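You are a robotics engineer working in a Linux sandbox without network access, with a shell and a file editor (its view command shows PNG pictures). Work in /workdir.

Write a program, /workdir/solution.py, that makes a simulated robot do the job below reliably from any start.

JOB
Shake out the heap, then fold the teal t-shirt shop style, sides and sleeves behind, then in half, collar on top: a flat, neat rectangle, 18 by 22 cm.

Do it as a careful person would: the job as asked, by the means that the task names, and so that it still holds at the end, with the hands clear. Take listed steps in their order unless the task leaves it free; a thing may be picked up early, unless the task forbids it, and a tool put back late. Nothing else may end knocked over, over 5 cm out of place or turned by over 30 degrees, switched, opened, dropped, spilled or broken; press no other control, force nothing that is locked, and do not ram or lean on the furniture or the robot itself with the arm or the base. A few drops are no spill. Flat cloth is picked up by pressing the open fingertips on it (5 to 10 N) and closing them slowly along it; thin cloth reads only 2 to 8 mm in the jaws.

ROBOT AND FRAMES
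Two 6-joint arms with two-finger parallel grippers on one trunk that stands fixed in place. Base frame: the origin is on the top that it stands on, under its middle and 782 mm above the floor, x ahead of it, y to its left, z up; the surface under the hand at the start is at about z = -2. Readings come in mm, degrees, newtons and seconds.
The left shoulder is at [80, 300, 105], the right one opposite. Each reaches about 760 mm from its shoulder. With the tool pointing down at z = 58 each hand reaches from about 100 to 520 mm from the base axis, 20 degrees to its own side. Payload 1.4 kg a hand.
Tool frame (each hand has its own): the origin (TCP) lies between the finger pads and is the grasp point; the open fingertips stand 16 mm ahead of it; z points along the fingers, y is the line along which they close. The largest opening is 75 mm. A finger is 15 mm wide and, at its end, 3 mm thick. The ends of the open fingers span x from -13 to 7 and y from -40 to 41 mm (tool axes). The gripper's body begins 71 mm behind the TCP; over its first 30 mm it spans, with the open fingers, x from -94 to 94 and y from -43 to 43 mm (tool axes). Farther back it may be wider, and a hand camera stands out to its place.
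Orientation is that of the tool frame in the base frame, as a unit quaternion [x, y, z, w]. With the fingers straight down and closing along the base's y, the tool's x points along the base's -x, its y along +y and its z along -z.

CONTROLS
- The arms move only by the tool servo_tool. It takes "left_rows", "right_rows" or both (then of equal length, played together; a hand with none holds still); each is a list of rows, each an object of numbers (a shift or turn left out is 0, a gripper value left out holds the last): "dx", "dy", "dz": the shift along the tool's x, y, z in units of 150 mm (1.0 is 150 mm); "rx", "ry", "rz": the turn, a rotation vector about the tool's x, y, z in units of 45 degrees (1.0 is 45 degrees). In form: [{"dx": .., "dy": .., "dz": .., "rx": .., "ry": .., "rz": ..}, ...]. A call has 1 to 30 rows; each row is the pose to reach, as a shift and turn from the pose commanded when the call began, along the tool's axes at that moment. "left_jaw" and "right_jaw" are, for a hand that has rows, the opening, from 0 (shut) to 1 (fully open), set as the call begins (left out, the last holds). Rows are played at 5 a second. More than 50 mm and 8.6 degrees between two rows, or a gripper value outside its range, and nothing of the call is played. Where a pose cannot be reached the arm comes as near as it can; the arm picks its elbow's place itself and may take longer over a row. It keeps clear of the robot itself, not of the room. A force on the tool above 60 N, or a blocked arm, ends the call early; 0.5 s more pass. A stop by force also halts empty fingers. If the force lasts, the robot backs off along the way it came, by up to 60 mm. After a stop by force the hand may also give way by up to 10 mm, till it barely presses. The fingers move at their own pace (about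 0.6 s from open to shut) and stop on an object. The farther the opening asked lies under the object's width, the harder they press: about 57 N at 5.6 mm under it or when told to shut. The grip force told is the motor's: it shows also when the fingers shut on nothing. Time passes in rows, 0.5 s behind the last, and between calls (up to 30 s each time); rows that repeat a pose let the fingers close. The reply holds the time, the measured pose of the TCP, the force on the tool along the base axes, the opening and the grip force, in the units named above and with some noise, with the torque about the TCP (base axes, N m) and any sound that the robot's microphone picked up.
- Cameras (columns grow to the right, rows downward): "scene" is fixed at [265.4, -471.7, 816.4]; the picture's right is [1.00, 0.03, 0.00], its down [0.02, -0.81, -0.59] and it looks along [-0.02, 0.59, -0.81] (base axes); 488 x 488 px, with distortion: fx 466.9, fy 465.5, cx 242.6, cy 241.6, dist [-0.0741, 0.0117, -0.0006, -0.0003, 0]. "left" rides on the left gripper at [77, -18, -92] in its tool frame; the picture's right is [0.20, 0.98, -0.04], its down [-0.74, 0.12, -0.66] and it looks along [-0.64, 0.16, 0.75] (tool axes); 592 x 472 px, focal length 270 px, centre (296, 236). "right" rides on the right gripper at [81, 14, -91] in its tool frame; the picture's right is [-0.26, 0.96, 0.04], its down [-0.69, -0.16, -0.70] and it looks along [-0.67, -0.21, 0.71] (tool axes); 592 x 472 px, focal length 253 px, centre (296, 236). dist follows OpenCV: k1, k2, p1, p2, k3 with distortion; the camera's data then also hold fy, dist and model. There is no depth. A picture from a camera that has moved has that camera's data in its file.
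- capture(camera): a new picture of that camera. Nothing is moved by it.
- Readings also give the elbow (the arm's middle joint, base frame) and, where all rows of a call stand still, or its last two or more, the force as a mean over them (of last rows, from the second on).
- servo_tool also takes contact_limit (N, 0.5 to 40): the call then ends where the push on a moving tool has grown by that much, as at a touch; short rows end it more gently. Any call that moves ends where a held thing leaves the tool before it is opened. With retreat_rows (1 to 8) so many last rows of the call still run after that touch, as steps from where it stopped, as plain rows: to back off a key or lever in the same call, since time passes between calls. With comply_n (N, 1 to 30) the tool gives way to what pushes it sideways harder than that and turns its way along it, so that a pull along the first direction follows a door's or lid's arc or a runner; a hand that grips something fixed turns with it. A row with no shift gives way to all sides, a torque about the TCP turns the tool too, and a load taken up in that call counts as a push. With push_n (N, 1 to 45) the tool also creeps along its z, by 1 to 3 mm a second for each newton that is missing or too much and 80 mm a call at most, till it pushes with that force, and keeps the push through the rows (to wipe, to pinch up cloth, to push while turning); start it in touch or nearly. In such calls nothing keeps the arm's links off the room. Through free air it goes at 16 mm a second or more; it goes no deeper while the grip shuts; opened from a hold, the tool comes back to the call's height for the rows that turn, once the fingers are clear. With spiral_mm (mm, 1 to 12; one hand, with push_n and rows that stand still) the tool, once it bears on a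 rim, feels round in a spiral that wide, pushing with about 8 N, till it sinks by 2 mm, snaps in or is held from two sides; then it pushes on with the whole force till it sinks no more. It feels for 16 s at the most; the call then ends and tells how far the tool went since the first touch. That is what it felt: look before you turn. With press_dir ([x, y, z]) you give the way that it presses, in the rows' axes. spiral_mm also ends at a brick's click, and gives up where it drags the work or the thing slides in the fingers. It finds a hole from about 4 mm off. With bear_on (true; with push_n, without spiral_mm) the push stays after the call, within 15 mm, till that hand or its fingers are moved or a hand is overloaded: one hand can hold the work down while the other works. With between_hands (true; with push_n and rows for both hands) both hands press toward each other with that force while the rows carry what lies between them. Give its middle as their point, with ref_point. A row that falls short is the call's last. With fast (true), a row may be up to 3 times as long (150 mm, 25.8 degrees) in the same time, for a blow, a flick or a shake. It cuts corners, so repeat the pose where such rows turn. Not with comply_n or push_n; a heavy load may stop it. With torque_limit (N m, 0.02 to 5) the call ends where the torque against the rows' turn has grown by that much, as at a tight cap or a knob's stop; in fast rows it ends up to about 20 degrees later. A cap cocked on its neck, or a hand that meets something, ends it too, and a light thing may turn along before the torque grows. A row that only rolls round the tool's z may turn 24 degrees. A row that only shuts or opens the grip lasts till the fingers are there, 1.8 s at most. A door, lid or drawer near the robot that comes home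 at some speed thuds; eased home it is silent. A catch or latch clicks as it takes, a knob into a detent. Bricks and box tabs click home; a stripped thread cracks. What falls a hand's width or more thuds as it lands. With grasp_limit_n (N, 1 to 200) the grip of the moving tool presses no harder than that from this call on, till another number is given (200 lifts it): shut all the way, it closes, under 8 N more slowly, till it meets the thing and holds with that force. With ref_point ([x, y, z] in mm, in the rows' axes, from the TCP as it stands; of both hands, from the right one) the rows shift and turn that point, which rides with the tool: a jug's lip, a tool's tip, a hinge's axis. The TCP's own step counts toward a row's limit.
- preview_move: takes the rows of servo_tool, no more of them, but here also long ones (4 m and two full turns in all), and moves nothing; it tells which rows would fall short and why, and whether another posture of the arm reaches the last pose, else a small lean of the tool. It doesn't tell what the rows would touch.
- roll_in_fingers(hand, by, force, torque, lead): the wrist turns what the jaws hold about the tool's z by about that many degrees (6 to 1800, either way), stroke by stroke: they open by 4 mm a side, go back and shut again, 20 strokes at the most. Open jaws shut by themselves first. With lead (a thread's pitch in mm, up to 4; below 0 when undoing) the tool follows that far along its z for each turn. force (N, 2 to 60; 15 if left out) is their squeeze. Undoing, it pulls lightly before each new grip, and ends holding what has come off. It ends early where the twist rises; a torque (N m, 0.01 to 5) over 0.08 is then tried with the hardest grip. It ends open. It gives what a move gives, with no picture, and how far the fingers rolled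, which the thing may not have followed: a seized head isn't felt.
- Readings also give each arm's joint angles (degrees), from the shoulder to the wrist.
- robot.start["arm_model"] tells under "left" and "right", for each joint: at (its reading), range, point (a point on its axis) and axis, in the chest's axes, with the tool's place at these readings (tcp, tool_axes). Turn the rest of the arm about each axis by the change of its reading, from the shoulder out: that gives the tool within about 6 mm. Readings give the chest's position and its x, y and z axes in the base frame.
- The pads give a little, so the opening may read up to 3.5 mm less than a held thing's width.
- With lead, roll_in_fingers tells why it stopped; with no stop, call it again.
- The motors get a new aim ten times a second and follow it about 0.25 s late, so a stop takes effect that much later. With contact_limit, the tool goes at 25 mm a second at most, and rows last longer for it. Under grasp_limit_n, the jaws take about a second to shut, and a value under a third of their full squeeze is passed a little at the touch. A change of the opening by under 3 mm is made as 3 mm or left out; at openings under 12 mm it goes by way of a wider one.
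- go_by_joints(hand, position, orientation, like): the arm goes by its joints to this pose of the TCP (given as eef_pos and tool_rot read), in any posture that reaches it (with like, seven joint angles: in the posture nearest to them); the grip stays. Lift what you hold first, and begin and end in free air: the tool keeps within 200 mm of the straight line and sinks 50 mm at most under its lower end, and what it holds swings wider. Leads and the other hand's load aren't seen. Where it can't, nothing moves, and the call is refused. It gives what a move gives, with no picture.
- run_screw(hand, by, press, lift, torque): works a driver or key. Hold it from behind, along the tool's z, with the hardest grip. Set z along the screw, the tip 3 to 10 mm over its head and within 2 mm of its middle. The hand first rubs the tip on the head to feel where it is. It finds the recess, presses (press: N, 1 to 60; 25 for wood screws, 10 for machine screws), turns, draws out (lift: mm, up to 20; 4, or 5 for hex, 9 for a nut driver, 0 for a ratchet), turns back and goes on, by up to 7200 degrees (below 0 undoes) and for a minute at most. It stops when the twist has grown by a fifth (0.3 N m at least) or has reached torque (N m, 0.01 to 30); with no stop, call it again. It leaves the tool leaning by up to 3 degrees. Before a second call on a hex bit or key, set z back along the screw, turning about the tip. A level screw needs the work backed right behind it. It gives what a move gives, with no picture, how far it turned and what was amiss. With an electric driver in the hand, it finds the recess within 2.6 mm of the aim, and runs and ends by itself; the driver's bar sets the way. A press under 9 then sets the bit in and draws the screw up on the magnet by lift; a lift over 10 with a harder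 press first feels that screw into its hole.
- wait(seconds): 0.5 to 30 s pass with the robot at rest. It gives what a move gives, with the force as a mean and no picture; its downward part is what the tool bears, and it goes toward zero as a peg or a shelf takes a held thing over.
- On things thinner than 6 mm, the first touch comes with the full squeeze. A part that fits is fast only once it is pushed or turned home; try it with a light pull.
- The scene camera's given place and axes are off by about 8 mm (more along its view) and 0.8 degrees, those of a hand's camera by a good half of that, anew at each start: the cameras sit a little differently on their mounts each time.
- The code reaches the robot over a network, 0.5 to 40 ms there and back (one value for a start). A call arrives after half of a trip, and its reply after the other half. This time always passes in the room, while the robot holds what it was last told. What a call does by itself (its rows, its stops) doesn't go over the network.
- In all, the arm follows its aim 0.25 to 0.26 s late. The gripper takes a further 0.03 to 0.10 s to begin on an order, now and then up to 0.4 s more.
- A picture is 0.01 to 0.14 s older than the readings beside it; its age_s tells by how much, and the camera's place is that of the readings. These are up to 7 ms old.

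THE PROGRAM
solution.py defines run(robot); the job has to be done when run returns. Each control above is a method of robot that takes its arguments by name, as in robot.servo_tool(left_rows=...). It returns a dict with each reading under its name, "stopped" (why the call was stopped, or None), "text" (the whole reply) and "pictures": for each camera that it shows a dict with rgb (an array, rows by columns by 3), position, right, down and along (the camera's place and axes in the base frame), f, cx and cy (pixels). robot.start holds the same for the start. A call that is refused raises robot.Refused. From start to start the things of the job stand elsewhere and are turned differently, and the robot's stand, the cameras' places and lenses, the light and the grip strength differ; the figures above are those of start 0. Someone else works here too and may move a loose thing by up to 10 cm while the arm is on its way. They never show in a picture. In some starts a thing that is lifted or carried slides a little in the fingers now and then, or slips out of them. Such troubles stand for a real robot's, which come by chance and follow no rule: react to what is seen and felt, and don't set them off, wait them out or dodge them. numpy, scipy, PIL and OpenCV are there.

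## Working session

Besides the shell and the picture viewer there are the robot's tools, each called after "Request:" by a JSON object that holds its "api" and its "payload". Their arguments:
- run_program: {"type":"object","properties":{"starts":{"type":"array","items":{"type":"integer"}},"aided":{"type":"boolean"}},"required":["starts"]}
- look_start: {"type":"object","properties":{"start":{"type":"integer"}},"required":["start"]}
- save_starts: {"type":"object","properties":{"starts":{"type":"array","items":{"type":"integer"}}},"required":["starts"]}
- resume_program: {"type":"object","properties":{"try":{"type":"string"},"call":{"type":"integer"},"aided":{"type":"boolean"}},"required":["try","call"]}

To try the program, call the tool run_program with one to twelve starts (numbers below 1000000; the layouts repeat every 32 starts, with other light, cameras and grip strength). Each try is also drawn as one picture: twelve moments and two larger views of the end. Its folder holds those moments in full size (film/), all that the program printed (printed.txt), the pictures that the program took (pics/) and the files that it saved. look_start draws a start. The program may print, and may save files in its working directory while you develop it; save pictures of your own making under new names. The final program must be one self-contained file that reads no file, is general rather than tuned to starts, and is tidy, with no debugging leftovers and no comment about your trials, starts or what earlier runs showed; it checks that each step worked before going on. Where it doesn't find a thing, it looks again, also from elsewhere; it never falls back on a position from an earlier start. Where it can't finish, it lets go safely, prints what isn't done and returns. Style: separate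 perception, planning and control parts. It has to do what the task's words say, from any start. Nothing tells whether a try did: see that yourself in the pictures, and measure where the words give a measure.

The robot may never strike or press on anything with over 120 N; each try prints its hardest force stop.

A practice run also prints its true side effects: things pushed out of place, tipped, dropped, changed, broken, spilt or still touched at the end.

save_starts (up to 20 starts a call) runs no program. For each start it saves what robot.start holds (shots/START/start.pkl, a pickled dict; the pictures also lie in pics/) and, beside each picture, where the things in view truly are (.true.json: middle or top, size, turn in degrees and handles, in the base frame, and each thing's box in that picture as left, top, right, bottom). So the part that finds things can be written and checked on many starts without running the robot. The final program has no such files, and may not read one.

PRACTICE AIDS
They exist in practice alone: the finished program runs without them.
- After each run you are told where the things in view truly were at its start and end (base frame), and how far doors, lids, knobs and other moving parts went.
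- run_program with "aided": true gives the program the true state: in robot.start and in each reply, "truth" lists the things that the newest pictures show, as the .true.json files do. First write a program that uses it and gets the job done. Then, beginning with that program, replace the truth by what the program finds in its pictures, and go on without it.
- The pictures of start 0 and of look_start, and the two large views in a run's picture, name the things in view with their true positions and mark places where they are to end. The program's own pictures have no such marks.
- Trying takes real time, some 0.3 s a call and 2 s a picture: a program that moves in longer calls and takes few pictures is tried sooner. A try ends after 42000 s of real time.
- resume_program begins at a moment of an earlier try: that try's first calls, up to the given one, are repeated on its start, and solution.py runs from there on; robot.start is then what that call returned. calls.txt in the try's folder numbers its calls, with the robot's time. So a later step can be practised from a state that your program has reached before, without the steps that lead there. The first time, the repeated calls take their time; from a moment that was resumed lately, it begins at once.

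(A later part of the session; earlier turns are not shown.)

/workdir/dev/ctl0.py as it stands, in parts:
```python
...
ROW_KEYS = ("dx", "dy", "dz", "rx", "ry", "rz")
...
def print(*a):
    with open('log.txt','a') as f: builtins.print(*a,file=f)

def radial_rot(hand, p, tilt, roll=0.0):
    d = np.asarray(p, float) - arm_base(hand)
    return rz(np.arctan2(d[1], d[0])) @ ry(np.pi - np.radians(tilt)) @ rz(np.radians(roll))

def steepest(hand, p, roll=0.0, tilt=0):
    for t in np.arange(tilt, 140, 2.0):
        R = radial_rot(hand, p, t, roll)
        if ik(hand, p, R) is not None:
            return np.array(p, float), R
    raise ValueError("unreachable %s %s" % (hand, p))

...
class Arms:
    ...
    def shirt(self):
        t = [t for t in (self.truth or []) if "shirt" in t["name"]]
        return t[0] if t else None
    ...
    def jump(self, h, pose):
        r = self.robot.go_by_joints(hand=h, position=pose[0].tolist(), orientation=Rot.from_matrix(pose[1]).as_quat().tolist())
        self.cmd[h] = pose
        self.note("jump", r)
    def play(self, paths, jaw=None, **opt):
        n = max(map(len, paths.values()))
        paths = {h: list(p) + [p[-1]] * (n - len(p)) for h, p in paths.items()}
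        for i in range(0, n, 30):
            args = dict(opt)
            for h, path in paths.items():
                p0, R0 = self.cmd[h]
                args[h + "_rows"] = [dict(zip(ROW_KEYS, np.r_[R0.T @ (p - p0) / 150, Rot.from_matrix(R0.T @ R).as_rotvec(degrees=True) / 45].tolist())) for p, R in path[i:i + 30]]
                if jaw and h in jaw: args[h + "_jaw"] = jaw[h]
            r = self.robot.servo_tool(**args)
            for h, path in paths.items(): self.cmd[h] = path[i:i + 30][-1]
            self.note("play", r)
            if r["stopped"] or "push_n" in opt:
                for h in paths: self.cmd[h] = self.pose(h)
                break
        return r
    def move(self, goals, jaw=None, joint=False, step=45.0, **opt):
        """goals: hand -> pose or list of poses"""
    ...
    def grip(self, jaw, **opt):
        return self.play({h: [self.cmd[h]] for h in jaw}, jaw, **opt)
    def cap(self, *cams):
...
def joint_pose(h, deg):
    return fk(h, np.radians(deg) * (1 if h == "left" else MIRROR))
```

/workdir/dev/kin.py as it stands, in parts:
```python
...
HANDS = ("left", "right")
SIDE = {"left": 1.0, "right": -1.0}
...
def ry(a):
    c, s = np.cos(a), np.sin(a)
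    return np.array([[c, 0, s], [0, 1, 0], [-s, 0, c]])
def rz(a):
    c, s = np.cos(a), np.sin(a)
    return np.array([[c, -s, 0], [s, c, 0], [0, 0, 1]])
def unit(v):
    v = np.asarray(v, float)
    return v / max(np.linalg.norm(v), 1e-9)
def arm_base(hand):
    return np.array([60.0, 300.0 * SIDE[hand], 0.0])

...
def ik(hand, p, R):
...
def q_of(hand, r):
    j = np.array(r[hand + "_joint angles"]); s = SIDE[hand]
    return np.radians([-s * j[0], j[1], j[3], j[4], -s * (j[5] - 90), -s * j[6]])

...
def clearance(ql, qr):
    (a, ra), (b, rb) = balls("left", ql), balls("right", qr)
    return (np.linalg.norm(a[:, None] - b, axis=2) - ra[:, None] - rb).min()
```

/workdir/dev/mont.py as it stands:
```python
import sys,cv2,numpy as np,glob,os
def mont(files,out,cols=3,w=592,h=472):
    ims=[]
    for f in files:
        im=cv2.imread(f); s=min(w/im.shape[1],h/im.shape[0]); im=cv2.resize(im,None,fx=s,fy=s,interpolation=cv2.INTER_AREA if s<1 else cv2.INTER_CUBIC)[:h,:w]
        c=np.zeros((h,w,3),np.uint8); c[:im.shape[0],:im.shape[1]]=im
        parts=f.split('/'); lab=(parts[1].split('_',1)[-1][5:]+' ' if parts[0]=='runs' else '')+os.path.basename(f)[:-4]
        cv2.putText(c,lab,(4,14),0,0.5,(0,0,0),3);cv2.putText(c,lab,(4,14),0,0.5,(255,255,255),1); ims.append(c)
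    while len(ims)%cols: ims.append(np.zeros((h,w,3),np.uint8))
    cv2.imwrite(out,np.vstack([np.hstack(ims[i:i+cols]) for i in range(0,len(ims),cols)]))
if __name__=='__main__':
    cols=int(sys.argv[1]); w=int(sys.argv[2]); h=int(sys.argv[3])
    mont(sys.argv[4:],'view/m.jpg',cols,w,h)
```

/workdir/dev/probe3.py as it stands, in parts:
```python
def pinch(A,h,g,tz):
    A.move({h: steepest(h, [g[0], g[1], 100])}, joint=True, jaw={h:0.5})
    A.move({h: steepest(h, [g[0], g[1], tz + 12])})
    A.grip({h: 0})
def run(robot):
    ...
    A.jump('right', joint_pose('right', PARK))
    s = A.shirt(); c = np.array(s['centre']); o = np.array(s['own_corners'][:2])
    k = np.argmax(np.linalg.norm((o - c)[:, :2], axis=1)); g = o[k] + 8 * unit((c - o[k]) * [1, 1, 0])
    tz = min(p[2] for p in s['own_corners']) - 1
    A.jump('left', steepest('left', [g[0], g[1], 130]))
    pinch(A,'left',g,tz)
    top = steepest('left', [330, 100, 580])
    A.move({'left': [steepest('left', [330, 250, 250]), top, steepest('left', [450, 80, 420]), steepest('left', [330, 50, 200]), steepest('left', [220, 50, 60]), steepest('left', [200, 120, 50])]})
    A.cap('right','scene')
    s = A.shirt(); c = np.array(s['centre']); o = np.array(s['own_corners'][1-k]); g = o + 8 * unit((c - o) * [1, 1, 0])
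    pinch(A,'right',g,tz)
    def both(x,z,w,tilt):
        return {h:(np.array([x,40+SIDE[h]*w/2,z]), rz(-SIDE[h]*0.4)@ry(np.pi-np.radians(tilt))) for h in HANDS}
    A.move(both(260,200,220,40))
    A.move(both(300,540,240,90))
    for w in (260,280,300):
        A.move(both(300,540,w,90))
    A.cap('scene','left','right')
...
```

View /workdir/view/m.jpg

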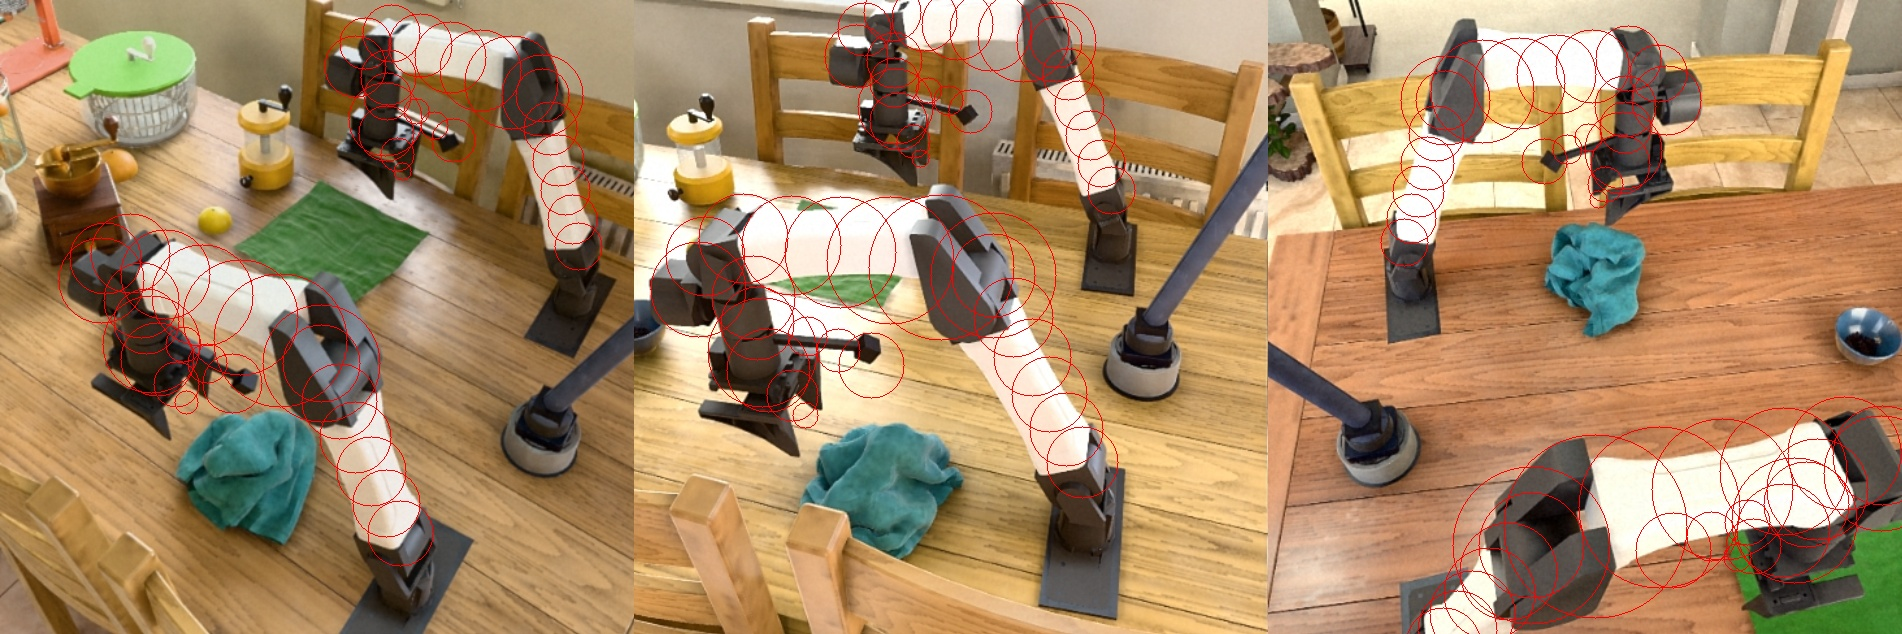

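```bash
cd /workdir && python3 - <<'E'
s=open('dev/ctl0.py').read()
s=s.replace("""        for i in range(0, n, 30):
            args""","""        q = {h: q_of(h, self.r) for h in HANDS}; c0 = clearance(q['left'], q['right'])
        for i in range(n):
            for h in paths:
                qq = ik(h, *paths[h][i])
                if qq is not None: q[h] = qq
                else: print('unreachable row', h, i, paths[h][i][0])
            if clearance(q['left'], q['right']) < min(0, c0 - 5): raise RuntimeError('collision at row %d' % i)
        for i in range(0, n, 30):
            args""")
open('dev/ctl0.py','w').write(s)
s=open('dev/probe3.py').read()
s=s.replace("""    A.cap('right','scene')
""","""    A.grip({'left':0.6})
    A.move({'left':[steepest('left', [200, 120, 130]),steepest('left', [250, 300, 200])]})
    A.cap('right','scene')
""")
s=s.replace("""    def both""","""    A.move({'right':[steepest('right',[g[0],g[1]-30,80]),steepest('right',[220,-130,40],tilt=20)]})
    A.cap('right','scene')
    s = A.shirt(); c = np.array(s['centre']); o = np.array(s['own_corners'][k]); g = o + 8 * unit((c - o) * [1, 1, 0])
    pinch(A,'left',g,tz)
    def both""")
s=s.replace("100])}, joint","100],tilt=20)}, joint").replace("tz + 12])","tz + 11],tilt=20)")
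open('dev/probe3.py','w').write(s)
E
cat dev/kin.py dev/ctl0.py dev/probe3.py > solution.py; python3 -c "
from solution import *
print(clearance(np.radians([-52.5, 2.6, 119.4, 57.8, 0, 0.8]),np.radians([42.6, 14.4, 58.6, 83.4, -4.6, 50.0])))
def both(x,z,w,tilt):
        return {h:(np.array([x,40+SIDE[h]*w/2,z]), rz(-SIDE[h]*0.4)@ry(np.pi-np.radians(tilt))) for h in HANDS}
for b in [both(260,200,220,40),both(300,540,240,90),both(300,460,280,90),both(540,470,280,90),both(500,370,280,70),both(350,200,280,40),both(190,60,280,10),both(150,35,280,0),both(180,150,300,10)]:
    q=[ik(h,*b[h]) for h in HANDS]; print([None if a is None else np.degrees(a) for a in q], clearance(*q) if all(a is not None for a in q) else '')
"
```

```text
(no output)
```

```bash
cd /workdir && cat log.txt; rm log.txt
```

```text
10.11383481832884
[array([-42.5, -28.6, 114.6,  55.6, -12.4, -15.2]), array([ 56.6, -14.7, 105.7,  54.1,  20.9,  27.1])] 97.7663597578939
[array([-40.9, -18.7,  57.3,  51.5, -18. ,   0. ]), array([60.7, -9.2, 53. , 46.2, 37.8, -0. ])] 184.53762824632253
[array([-32.4, -37. ,  92.5,  34.5,  -9.5,   0. ]), array([ 57.3, -27.9,  90.6,  27.3,  34.3,  -0. ])] 224.53762824632247
[array([-9.6,  7.1, 61. , 21.9, 13.3, -0. ]), array([22.5, 12.7, 54.1, 23.2, -0.4,  0. ])] 224.53762824632253
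[array([-11.9,   1.8,  72.2,  36.3,  10.4,   3.8]), array([25.1,  7.6, 66. , 36.4,  2. ,  0.7])] 208.6836787912328
[array([-22.3, -16.1, 107.6,  48.5,   0.4,   0.4]), array([ 37.6,  -7.3, 100.5,  47.7,   9.4,  11.4])] 173.80370360271343
[array([-41.2, -19.7, 134.7,  55.5,  -3.1, -18.1]), array([ 55.1,  -5.3, 123.6,  53.2,   5.3,  31.8])] 74.44164258909171
[array([-46.4, -15. , 138.4,  56.6,  -0. , -23.5]), array([ 59. ,  -0.2, 125.8,  54.4,   0. ,  36.1])] 44.078519194713664
[array([-40.9, -23.1, 116.3,  77.3,  -3.1, -17.8]), array([ 55.7,  -9.7, 106.8,  74.5,   5.4,  32.4])] 94.32179769030776
```

```bash
cd /workdir && sed -i 's/< min(0, c0 - 5)/< min(15, c0 - 5)/' dev/ctl0.py && cat dev/kin.py dev/ctl0.py dev/probe3.py > solution.py
```

```text
(no output)
```

Request:
{"api": "run_program", "payload": {"starts": [8,7,5], "aided": true}}

```text
start 8: the program crashed; ended at 18 s after 11 calls; force stops 0; side effects: none; picture: runs/007_start8/film.png
truly, at the start (base frame, mm): teal t-shirt middle [385.0, 277.0, 22.0], its own corners (two of the hem, then the upper outer ends) [[495.0, 326.0, 0.0], [437.0, 364.0, 10.0], [433.0, 339.0, -1.0], [363.0, 170.0, -1.0]], the middle of its top edge [311.0, 351.0, 7.0], 23% lying open; green napkin middle [593.0, -224.0, -1.0], its own corners [[719.0, -368.0, -1.0], [737.0, -108.0, -1.0], [475.0, -86.0, -1.0], [457.0, -346.0, -1.0]], 100% lying open; lantern switch middle [796.0, -279.0, 30.0], turned to 0.0 degrees (shut 0.0, open 60.0); wind-up lantern middle [809.0, -348.0, 73.0], turned -170.0 degrees; bean bowl middle [736.0, 49.0, 24.0], turned 72.0 degrees
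truly, at the end (base frame, mm): teal t-shirt middle [321.0, 82.0, 17.0], its own corners (two of the hem, then the upper outer ends) [[189.0, 191.0, 21.0], [302.0, 176.0, 9.0], [376.0, 183.0, -1.0], [413.0, -38.0, 11.0]], the middle of its top edge [455.0, 96.0, 2.0], 32% lying open
truly, parts that move: lantern switch turns from 0 (shut) to 60 (open) degrees: 0 at the start, 0 to 0 on the way, 0 at the end
Traceback (most recent call last):
  File "solution.py", line 211, in run
    pinch(A,'right',g,tz)
    ~~~~~^^^^^^^^^^^^^^^^
  File "solution.py", line 192, in pinch
    A.move({h: steepest(h, [g[0], g[1], 100],tilt=20)}, joint=True, jaw={h:0.5})
    ~~~~~~^^^^^^^^^^^^^^^^^^^^^^^^^^^^^^^^^^^^^^^^^^^^^^^^^^^^^^^^^^^^^^^^^^^^^^
  File "solution.py", line 176, in move
    return self.play(paths, jaw, **opt)
           ~~~~~~~~~^^^^^^^^^^^^^^^^^^^
  File "solution.py", line 140, in play
    if clearance(q['left'], q['right']) < min(15, c0 - 5): raise RuntimeError('collision at row %d' % i)
                                                           ^^^^^^^^^^^^^^^^^^^^^^^^^^^^^^^^^^^^^^^^^^^^^
RuntimeError: collision at row 18

start 7: the program crashed; ended at 32 s after 17 calls; force stops 0; side effects: child tee is still touched; picture: runs/007_start7/film.png
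truly, at the start (base frame, mm): teal t-shirt middle [313.0, 367.0, 21.0], its own corners (two of the hem, then the upper outer ends) [[386.0, 407.0, 0.0], [336.0, 466.0, 0.0], [310.0, 435.0, -1.0], [386.0, 275.0, -1.0]], the middle of its top edge [200.0, 370.0, 7.0], 24% lying open; green napkin middle [588.0, -117.0, -1.0], its own corners [[736.0, -239.0, -1.0], [712.0, 21.0, -1.0], [450.0, 0.0, -1.0], [474.0, -259.0, -1.0]], 100% lying open; bean bowl middle [716.0, 269.0, 24.0], turned 49.0 degrees
truly, at the end (base frame, mm): teal t-shirt middle [273.0, -61.0, 18.0], its own corners (two of the hem, then the upper outer ends) [[211.0, -130.0, 32.0], [120.0, -17.0, 28.0], [390.0, -53.0, 11.0], [408.0, -67.0, 7.0]], the middle of its top edge [336.0, 25.0, 0.0], 26% lying open; green napkin middle [588.0, -117.0, -1.0], its own corners [[736.0, -239.0, -1.0], [712.0, 21.0, -1.0], [450.0, 0.0, -1.0], [474.0, -259.0, -1.0]], 100% lying open; far left chair middle [178.0, -274.0, -255.0], turned -176.0 degrees
Traceback (most recent call last):
  File "solution.py", line 215, in run
    pinch(A,'left',g,tz)
    ~~~~~^^^^^^^^^^^^^^^
  File "solution.py", line 192, in pinch
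    A.move({h: steepest(h, [g[0], g[1], 100],tilt=20)}, joint=True, jaw={h:0.5})
    ~~~~~~^^^^^^^^^^^^^^^^^^^^^^^^^^^^^^^^^^^^^^^^^^^^^^^^^^^^^^^^^^^^^^^^^^^^^^
  File "solution.py", line 176, in move
    return self.play(paths, jaw, **opt)
           ~~~~~~~~~^^^^^^^^^^^^^^^^^^^
  File "solution.py", line 140, in play
    if clearance(q['left'], q['right']) < min(15, c0 - 5): raise RuntimeError('collision at row %d' % i)
                                                           ^^^^^^^^^^^^^^^^^^^^^^^^^^^^^^^^^^^^^^^^^^^^^
RuntimeError: collision at row 8

start 5: the program ran to its end; ended at 52 s after 36 calls; force stops 0; side effects: none; picture: runs/007_start5/film.png
truly, at the start (base frame, mm): teal t-shirt middle [330.0, 296.0, 19.0], its own corners (two of the hem, then the upper outer ends) [[413.0, 350.0, 2.0], [374.0, 346.0, 4.0], [365.0, 429.0, -1.0], [327.0, 186.0, -3.0]], the middle of its top edge [261.0, 368.0, 6.0], 24% lying open; green napkin middle [538.0, -225.0, -3.0], its own corners [[656.0, -376.0, -3.0], [689.0, -118.0, -3.0], [429.0, -81.0, -3.0], [395.0, -339.0, -3.0]], 100% lying open; lemon half middle [762.0, -173.0, 12.0], turned 107.0 degrees; bean bowl middle [715.0, 52.0, 22.0], turned 136.0 degrees; wind-up lantern middle [788.0, -437.0, 71.0], turned 165.0 degrees; lantern switch middle [806.0, -369.0, 28.0], turned to 0.0 degrees (shut 0.0, open 60.0)
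truly, at the end (base frame, mm): teal t-shirt middle [387.0, 89.0, 18.0], its own corners (two of the hem, then the upper outer ends) [[177.0, 157.0, 17.0], [371.0, 120.0, 0.0], [485.0, 50.0, -2.0], [421.0, 177.0, -3.0]], the middle of its top edge [398.0, 57.0, 4.0], 27% lying open; green napkin middle [538.0, -225.0, -3.0], its own corners [[656.0, -376.0, -3.0], [689.0, -118.0, -3.0], [429.0, -81.0, -3.0], [395.0, -339.0, -3.0]], 100% lying open
truly, parts that move: lantern switch turns from 0 (shut) to 60 (open) degrees: 0 at the start, 0 to 0 on the way, 0 at the end
```

```bash
cd /workdir && cut -c1-220 runs/007_start5/log.txt | sed -n 15,34p;  python3 dev/mont.py 3 592 472 $(for s in 8 7 5; do ls runs/007_start$s/pics/*.png | sed -n '4p;6p'; done) runs/007_start7/film/11*
```

```text
play     t15.5 w91 l [199.6 120.8  50.1] e[-0.4  0.8  0.1] F[-0.6, -0.3, 0.4] w44.9 r [ 238.8 -140.3  373.1] e[0.5 0.4 1.2] F[-1.2, 0.0, -2.6] w75.1 
             [[186.0, 152.0, 20.0], [379.0, 124.0, 19.0], [484.0, 49.0, -2.0], [438.0, 169.0, -3.0]] [398.0, 56.0, 4.0] 0.26 65.0
play     t17.9 w94 l [251.1 300.6 200.8] e[1.1 0.6 0.8] F[-0.5, 0.1, -1.3] w44.9 r [ 238.8 -140.3  373. ] e[0.5 0.4 1.1] F[0.9, -0.4, -2.1] w75.1 
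             [[186.0, 153.0, 20.0], [379.0, 124.0, 19.0], [484.0, 49.0, -2.0], [438.0, 169.0, -3.0]] [398.0, 56.0, 4.0] 0.26 65.0
play     t22.0 w98 l [251.2 300.7 200.7] e[1.2 0.7 0.7] F[-0.6, 0.6, -1.6] w44.9 r [381.1 117.  103.1] e[-0.5  0.6  3.1] F[-2.9, -4.5, -0.8] w38.1 
             [[186.0, 153.0, 20.0], [379.0, 124.0, 19.0], [484.0, 49.0, -2.0], [438.0, 169.0, -3.0]] [398.0, 56.0, 4.0] 0.26 65.0
play     t23.1 w105 l [251.2 300.6 200.7] e[1.2 0.6 0.7] F[-1.4, -0.1, -1.6] w44.9 r [383.7 119.4  16.7] e[2.1 3.  9.7] F[1.3, 0.3, 12.9] w37.7 
             [[188.0, 158.0, 22.0], [379.0, 123.0, -3.0], [485.0, 50.0, -2.0], [428.0, 174.0, -3.0]] [399.0, 57.0, 4.0] 0.26 61.0
play     t28.6 w153 l [251.2 300.6 200.7] e[1.2 0.6 0.7] F[-1.1, 0.2, -1.0] w44.9 r [387.2 121.1  13.1] e[5.6 4.7 6.1] F[-1.6, -3.4, 1.8] w0.0 
             [[177.0, 157.0, 18.0], [370.0, 125.0, -3.0], [485.0, 50.0, -2.0], [421.0, 178.0, -3.0]] [398.0, 57.0, 4.0] 0.27 63.0
play     t30.9 w164 l [251.2 300.6 200.7] e[1.2 0.6 0.7] F[-0.3, 0.3, -1.2] w44.9 r [ 220.2 -127.7   41.6] e[0.2 2.3 1.6] F[1.2, 1.4, 0.9] w0.0 
             [[177.0, 157.0, 17.0], [371.0, 120.0, 0.0], [485.0, 50.0, -2.0], [421.0, 177.0, -3.0]] [398.0, 57.0, 4.0] 0.27 60.0
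play     t32.9 w167 l [184.2 154.4 100.7] e[-0.4 -0.1  0.7] F[1.8, -1.7, 0.4] w37.7 r [ 220.2 -127.7   41.6] e[0.2 2.3 1.6] F[0.7, 1.1, 0.3] w0.0 
             [[177.0, 157.0, 17.0], [371.0, 120.0, 0.0], [485.0, 50.0, -2.0], [421.0, 177.0, -3.0]] [398.0, 57.0, 4.0] 0.27 60.0
play     t33.8 w168 l [184.9 154.4  62.5] e[ 0.3 -0.1 55.5] F[0.9, -2.1, 1.5] w37.7 r [ 220.2 -127.7   41.6] e[0.2 2.3 1.6] F[0.7, 1.7, -0.1] w0.0 
             [[177.0, 157.0, 17.0], [371.0, 120.0, 0.0], [485.0, 50.0, -2.0], [421.0, 177.0, -3.0]] [398.0, 57.0, 4.0] 0.27 60.0
play     t34.7 w168 l [184.7 154.2  62.5] e[ 0.1 -0.3 55.5] F[0.3, -0.8, 2.1] w0.0 r [ 220.2 -127.7   41.6] e[0.2 2.3 1.6] F[0.7, 0.9, 0.6] w0.0 
             [[177.0, 157.0, 17.0], [371.0, 120.0, 0.0], [485.0, 50.0, -2.0], [421.0, 177.0, -3.0]] [398.0, 57.0, 4.0] 0.27 60.0
play     t36.2 w169 l [259.9 148.7 253.4] e[-0.1 -1.3 53.4] F[-0.4, -1.7, -0.2] w0.0 r [259.2 -67.8 200.5] e[-0.8  2.2  0.5] F[0.2, -0.7, -2.1] w0.0 
             [[177.0, 157.0, 17.0], [371.0, 120.0, 0.0], [485.0, 50.0, -2.0], [421.0, 177.0, -3.0]] [398.0, 57.0, 4.0] 0.27 60.0
```

View /workdir/view/m.jpg

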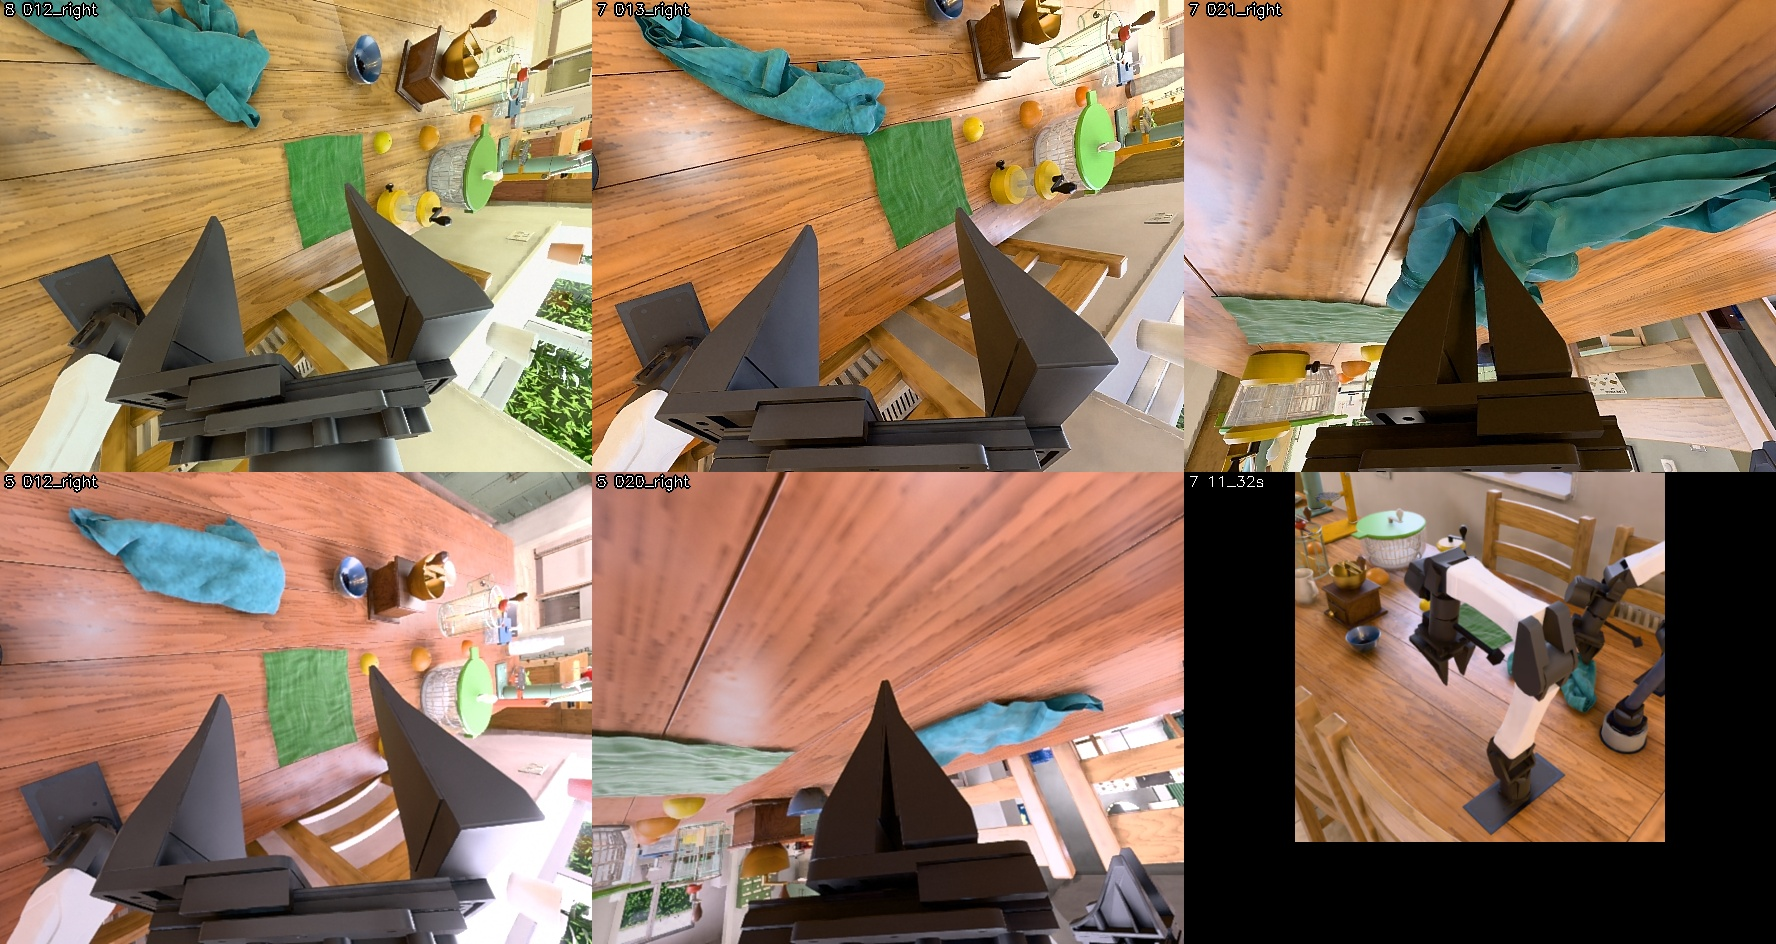

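```bash
cd /workdir && cat > dev/probe4.py <<'E'
def run(robot):
    A = Arms(robot)
    for h in HANDS: A.jump(h, joint_pose(h, [-18, -14, 78, 85, 32, -112]))
    A.grip({h:0 for h in HANDS})
    A.cap('left','right','scene')
    for q in ([-18,-14,78,85,15,-112],[-10,10,58,85,25,-112],[0,-25,95,85,30,-112],[5,0,80,85,35,-90],[-15,15,80,80,20,-100],[-20,-20,105,85,0,0],[-25,10,90,80,0,60],[-20,25,65,60,0,0],[-18, -14, 78, 85, 32, -112]):
        A.move({h:joint_pose(h,q) for h in HANDS},joint=True)
        A.cap('left','right')
    # reach limits near the base
    A.jump('left', steepest('left',[300,200,120]))
    for tilt in (-20,-10,0,10,20,30):
      for roll in (0,90):
        for r in (130,160,190,220,250):
            p=arm_base('left')+np.array([r*0.6,-r*0.8,15]); R=radial_rot('left',p,tilt,roll); p0,R0=A.cmd['left']
            row=dict(zip(ROW_KEYS, np.r_[R0.T @ (p - p0) / 150, Rot.from_matrix(R0.T @ R).as_rotvec(degrees=True) / 45].tolist()))
            q=ik('left',p,R)
            print(tilt,roll,r,None if q is None else np.degrees(q),robot.preview_move(left_rows=[row])['text'][:200].replace('\n',' '))
E
cat dev/kin.py dev/ctl0.py dev/probe4.py > solution.py
```

```text
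(no output)
```

Request:
{"api": "run_program", "payload": {"starts": [0,4,5,19,30], "aided": true}}

```text
start 0: the program ran to its end; ended at 25 s after 94 calls; force stops 0; side effects: none; picture: runs/008_start0/film.png
truly, at the start (base frame, mm): teal t-shirt middle [277.0, 259.0, 21.0], its own corners (two of the hem, then the upper outer ends) [[252.0, 240.0, -1.0], [235.0, 181.0, -1.0], [240.0, 177.0, 15.0], [284.0, 305.0, -1.0]], the middle of its top edge [174.0, 226.0, 2.0], 23% lying open; green napkin middle [525.0, -191.0, -2.0], its own corners [[655.0, -331.0, -2.0], [666.0, -71.0, -2.0], [404.0, -56.0, -2.0], [392.0, -316.0, -2.0]], 100% lying open; bean bowl middle [726.0, 133.0, 23.0], turned 103.0 degrees; wind-up lantern middle [793.0, -297.0, 73.0], turned 144.0 degrees; lemon half middle [746.0, -131.0, 14.0], turned 91.0 degrees
truly, at the end (base frame, mm): teal t-shirt middle [277.0, 259.0, 21.0], its own corners (two of the hem, then the upper outer ends) [[252.0, 240.0, -1.0], [235.0, 181.0, -1.0], [240.0, 177.0, 15.0], [284.0, 305.0, -1.0]], the middle of its top edge [174.0, 226.0, 2.0], 23% lying open; bean bowl middle [726.0, 133.0, 23.0], turned 103.0 degrees
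truly, parts that move: coffee mill crank turns from 0 (shut) to 360 (open) degrees: 0 at the start, 0 to 0 on the way, 0 at the end; lantern crank turns from 0 (shut) to 360 (open) degrees: 0 at the start, 0 to 0 on the way, 0 at the end; lantern switch turns from 0 (shut) to 60 (open) degrees: 0 at the start, 0 to 0 on the way, 0 at the end; coffee mill drawer slides from 0 (shut) to 75 (open) mm: 0 at the start, 0 to 0 on the way, 0 at the end

start 4: the program ran to its end; ended at 26 s after 94 calls; force stops 0; side effects: none; picture: runs/008_start4/film.png
truly, at the start (base frame, mm): teal t-shirt middle [359.0, 353.0, 28.0], its own corners (two of the hem, then the upper outer ends) [[377.0, 428.0, -1.0], [373.0, 396.0, 11.0], [285.0, 428.0, -1.0], [441.0, 324.0, -1.0]], the middle of its top edge [259.0, 316.0, 2.0], 19% lying open; green napkin middle [644.0, -104.0, -2.0], its own corners [[793.0, -224.0, -2.0], [767.0, 35.0, -1.0], [505.0, 13.0, -2.0], [531.0, -246.0, -1.0]], 100% lying open; bean bowl middle [722.0, 194.0, 23.0], turned 152.0 degrees
truly, at the end (base frame, mm): teal t-shirt middle [359.0, 353.0, 28.0], its own corners (two of the hem, then the upper outer ends) [[377.0, 428.0, -1.0], [373.0, 396.0, 11.0], [285.0, 428.0, -1.0], [441.0, 324.0, -1.0]], the middle of its top edge [259.0, 316.0, 2.0], 19% lying open; bean bowl middle [722.0, 194.0, 23.0], turned 152.0 degrees
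truly, parts that move: lantern crank turns from 0 (shut) to 360 (open) degrees: 0 at the start, 0 to 0 on the way, 0 at the end; coffee mill crank turns from 0 (shut) to 360 (open) degrees: -0 at the start, -0 to -0 on the way, -0 at the end

start 5: the program ran to its end; ended at 24 s after 94 calls; force stops 0; side effects: none; picture: runs/008_start5/film.png
truly, at the start (base frame, mm): teal t-shirt middle [330.0, 296.0, 19.0], its own corners (two of the hem, then the upper outer ends) [[413.0, 350.0, 2.0], [374.0, 346.0, 4.0], [365.0, 429.0, -1.0], [327.0, 186.0, -3.0]], the middle of its top edge [261.0, 368.0, 6.0], 24% lying open; green napkin middle [538.0, -225.0, -3.0], its own corners [[656.0, -376.0, -3.0], [689.0, -118.0, -3.0], [429.0, -81.0, -3.0], [395.0, -339.0, -3.0]], 100% lying open; lemon half middle [762.0, -173.0, 12.0], turned 107.0 degrees; bean bowl middle [715.0, 52.0, 22.0], turned 136.0 degrees; wind-up lantern middle [788.0, -437.0, 71.0], turned 165.0 degrees; lantern switch middle [806.0, -369.0, 28.0], turned to 0.0 degrees (shut 0.0, open 60.0)
truly, at the end (base frame, mm): teal t-shirt middle [330.0, 296.0, 19.0], its own corners (two of the hem, then the upper outer ends) [[413.0, 350.0, 2.0], [374.0, 346.0, 4.0], [365.0, 429.0, -1.0], [327.0, 186.0, -3.0]], the middle of its top edge [261.0, 368.0, 6.0], 24% lying open
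truly, parts that move: lantern switch turns from 0 (shut) to 60 (open) degrees: 0 at the start, 0 to 0 on the way, 0 at the end; coffee mill crank turns from 0 (shut) to 360 (open) degrees: 0 at the start, 0 to 0 on the way, 0 at the end; lantern crank turns from 0 (shut) to 360 (open) degrees: 0 at the start, 0 to 0 on the way, 0 at the end

start 19: the program ran to its end; ended at 25 s after 94 calls; force stops 0; side effects: none; picture: runs/008_start19/film.png
truly, at the start (base frame, mm): teal t-shirt middle [424.0, 221.0, 21.0], its own corners (two of the hem, then the upper outer ends) [[445.0, 171.0, -5.0], [406.0, 292.0, -5.0], [389.0, 333.0, 3.0], [490.0, 135.0, -5.0]], the middle of its top edge [507.0, 284.0, -5.0], 24% lying open; green napkin middle [665.0, -201.0, -6.0], its own corners [[798.0, -338.0, -6.0], [802.0, -78.0, -6.0], [539.0, -70.0, -6.0], [535.0, -330.0, -6.0]], 100% lying open
truly, at the end (base frame, mm): teal t-shirt middle [424.0, 221.0, 21.0], its own corners (two of the hem, then the upper outer ends) [[445.0, 171.0, -5.0], [406.0, 292.0, -5.0], [389.0, 333.0, 3.0], [490.0, 135.0, -5.0]], the middle of its top edge [507.0, 284.0, -5.0], 24% lying open

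start 30: the program ran to its end; ended at 23 s after 94 calls; force stops 0; side effects: none; picture: runs/008_start30/film.png
truly, at the start (base frame, mm): teal t-shirt middle [342.0, 221.0, 18.0], its own corners (two of the hem, then the upper outer ends) [[326.0, 245.0, -8.0], [267.0, 255.0, -8.0], [276.0, 251.0, 13.0], [415.0, 268.0, 3.0]], the middle of its top edge [324.0, 324.0, -8.0], 23% lying open; green napkin middle [515.0, -274.0, -9.0], its own corners [[639.0, -420.0, -9.0], [661.0, -160.0, -8.0], [399.0, -135.0, -9.0], [377.0, -394.0, -8.0]], 100% lying open; lemon half middle [735.0, -207.0, 7.0], turned 130.0 degrees; bean bowl middle [689.0, 86.0, 16.0], turned 50.0 degrees; wind-up lantern middle [768.0, -371.0, 66.0], turned 162.0 degrees; lantern switch middle [789.0, -305.0, 23.0], turned to 0.0 degrees (shut 0.0, open 60.0)
truly, at the end (base frame, mm): teal t-shirt middle [342.0, 221.0, 18.0], its own corners (two of the hem, then the upper outer ends) [[326.0, 245.0, -8.0], [267.0, 255.0, -8.0], [276.0, 251.0, 13.0], [415.0, 268.0, 3.0]], the middle of its top edge [324.0, 324.0, -8.0], 23% lying open; bean bowl middle [689.0, 86.0, 16.0], turned 50.0 degrees
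truly, parts that move: lantern switch turns from 0 (shut) to 60 (open) degrees: 0 at the start, 0 to 0 on the way, 0 at the end; lantern crank turns from 0 (shut) to 360 (open) degrees: 0 at the start, 0 to 0 on the way, 0 at the end; coffee mill crank turns from 0 (shut) to 360 (open) degrees: 0 at the start, 0 to 0 on the way, 0 at the end
```

```bash
cd /workdir && tail -60 runs/008_start0/log.txt | cut -c1-150 | awk '$3<=190'; cat > dev/t5.py <<'E'
import pickle,sys,cv2,glob; sys.path.insert(0,'dev')
from kin import *
def ortho(c,z,res=2.0):
    xs=np.arange(800,-50,-res); ys=np.arange(550,-500,-res)
    P=np.stack([*np.meshgrid(xs,ys,indexing='ij'),np.full((len(xs),len(ys)),z)],-1)
    X=(P-c['position'])@np.array([c['right'],c['down'],c['along']]).T
    u=X[...,0]/np.maximum(X[...,2],1); v=X[...,1]/np.maximum(X[...,2],1)
    if 'dist' in c:
        r2=np.minimum(u*u+v*v,1); k=1+c['dist'][0]*r2+c['dist'][1]*r2*r2; u=u*k; v=v*k
    return cv2.remap(c['rgb'][:,:,::-1].copy(),(u*c['f']+c['cx']).astype('f'),(v*c.get('fy',c['f'])+c['cy']).astype('f'),cv2.INTER_LINEAR)
import json
ims=[]
for s in (0,30):
    T=json.load(open(f'shots/{s}/pics/000_scene.true.json'))['things']; nap=np.array(T[1]['own_corners'])
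    for k in (1,2,3,6,7,8):
        d=pickle.load(open(f'runs/008_start{s}/cap{k:03d}.pkl','rb')); im=ortho(d['pic'],nap[0,2])
        for p in nap: cv2.circle(im,(int((550-p[1])/2),int((800-p[0])/2)),3,(0,0,255),-1)
        cv2.circle(im,(275,400),24,(0,0,255),1)
        ims.append(im)
cv2.imwrite('view/m.jpg',np.vstack([np.hstack(ims[i:i+3]) for i in range(0,12,3)]))
E
python3 dev/t5.py
```

```text
-20 0 130 [-53.1   5.5 132.6  61.9  -0.    0. ] every row is in reach
-20 0 160 [-53.1  11.5 125.5  63.   -0.    0. ] every row is in reach
-20 0 190 [-53.1  17.2 117.9  64.8  -0.    0. ] every row is in reach
-20 90 130 [-66.4  -4.6 138.6  65.5   4.5  77.5] every row is in reach
-20 90 160 [-64.6   1.9 132.3  65.4   3.9  79.2] every row is in reach
-20 90 190 [-63.2   8.1 125.6  66.1   3.4  80.5] every row is in reach
-10 0 130 [-53.1  -5.3 138.5  56.8  -0.    0. ] left hand would fall short: row 1 (row 1: the arm would meet the robot's body; short by 32.0 mm and 5.
-10 0 160 [-53.1   1.3 132.2  56.5  -0.    0. ] every row is in reach
-10 0 190 [-53.1   7.6 125.3  57.1  -0.    0. ] every row is in reach
-10 90 130 [-68.6 -15.6 144.6  60.6   2.7  74.7] every row is in reach
-10 90 160 [-66.2  -8.3 139.1  59.    2.3  77.1] every row is in reach
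-10 90 190 [-64.5  -1.6 133.1  58.3   2.   78.8] every row is in reach
0 0 130 [-53.1 -16.8 144.6  52.3  -0.   -0. ] left hand would fall short: row 1 (row 1: the arm would meet the robot's body; short by 54.0 mm and 9.0 
0 0 160 [-53.1  -9.3 139.   50.3  -0.   -0. ] left hand would fall short: row 1 (row 1: the arm would meet the robot's body; short by 13.0 mm and 2.0 
0 0 190 [-53.1  -2.4 133.   49.5  -0.   -0. ] every row is in reach
0 90 130 [-71.8 -27.1 150.5  56.6  -0.   71.3] every row is in reach
0 90 160 [-68.5 -19.  146.   53.   -0.   74.6] every row is in reach
0 90 190 [-66.2 -11.5 140.7  50.8  -0.   77. ] every row is in reach
10 0 130 [-53.1 -29.2 150.6  48.6  -0.    0. ] left hand would fall short: row 1 (row 1: the arm would meet the robot's body; short by 70.0 mm and 12.
10 0 160 [-53.1 -20.6 146.   44.6  -0.    0. ] left hand would fall short: row 1 (row 1: the arm would meet the robot's body; short by 41.0 mm and 7.0
10 0 190 [-53.1 -12.8 140.7  42.1  -0.    0. ] every row is in reach
10 90 130 [-76.6 -39.2 156.2  53.8  -4.   66.8] every row is in reach
10 90 160 [-71.7 -30.1 152.8  47.8  -3.2  71.7] every row is in reach
10 90 190 [-68.4 -21.7 148.5  43.5  -2.6  75. ] every row is in reach
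20 0 130 [-53.1 -42.8 156.4  46.4  -0.   -0. ] left hand would fall short: row 1 (row 1: the arm would meet the robot's body; short by 81.0 mm and 16.
20 0 160 [-53.1 -32.7 152.9  39.8  -0.   -0. ] left hand would fall short: row 1 (row 1: the arm would meet the robot's body; short by 59.0 mm and 12.
20 0 190 [-53.1 -23.7 148.6  35.1  -0.   -0. ] left hand would fall short: row 1 (row 1: the arm would meet the robot's body; short by 31.0 mm and 6.0
20 90 130 [-84.1 -51.8 161.6  52.9 -10.1  60.5] left hand would fall short: row 1 (row 1: the arm would meet the robot's body; short by 4.0 mm and 2.0
20 90 160 [-76.2 -41.9 159.5  43.9  -7.7  68.2] every row is in reach
20 90 190 [-71.4 -32.2 156.2  36.9  -6.2  72.8] every row is in reach
30 0 130 [-53.1 -58.1 161.7  46.4   0.    0. ] left hand would fall short: row 1 (row 1: the arm would meet the robot's body; short by 91.0 mm and 20.
30 0 160 [-53.1 -46.2 159.7  36.5   0.    0. ] left hand would fall short: row 1 (row 1: the arm would meet the robot's body; short by 72.0 mm and 18.
30 0 190 [-53.1 -35.3 156.5  28.9   0.    0. ] left hand would fall short: row 1 (row 1: the arm would meet the robot's body; short by 50.0 mm and 13.
30 90 130 [-96.3 -63.7 166.3  54.5 -20.   50.9] left hand would fall short: row 1 (row 1: the arm would meet the robot's body; short by 14.0 mm and 9.
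30 90 160 [-82.9 -54.3 165.8  41.9 -14.4  63.7] left hand would fall short: row 1 (row 1: the arm would meet the robot's body; short by 6.0 mm and 4.0
30 90 190 [-75.5 -43.1 163.8  31.2 -11.   70.4] every row is in reach
```

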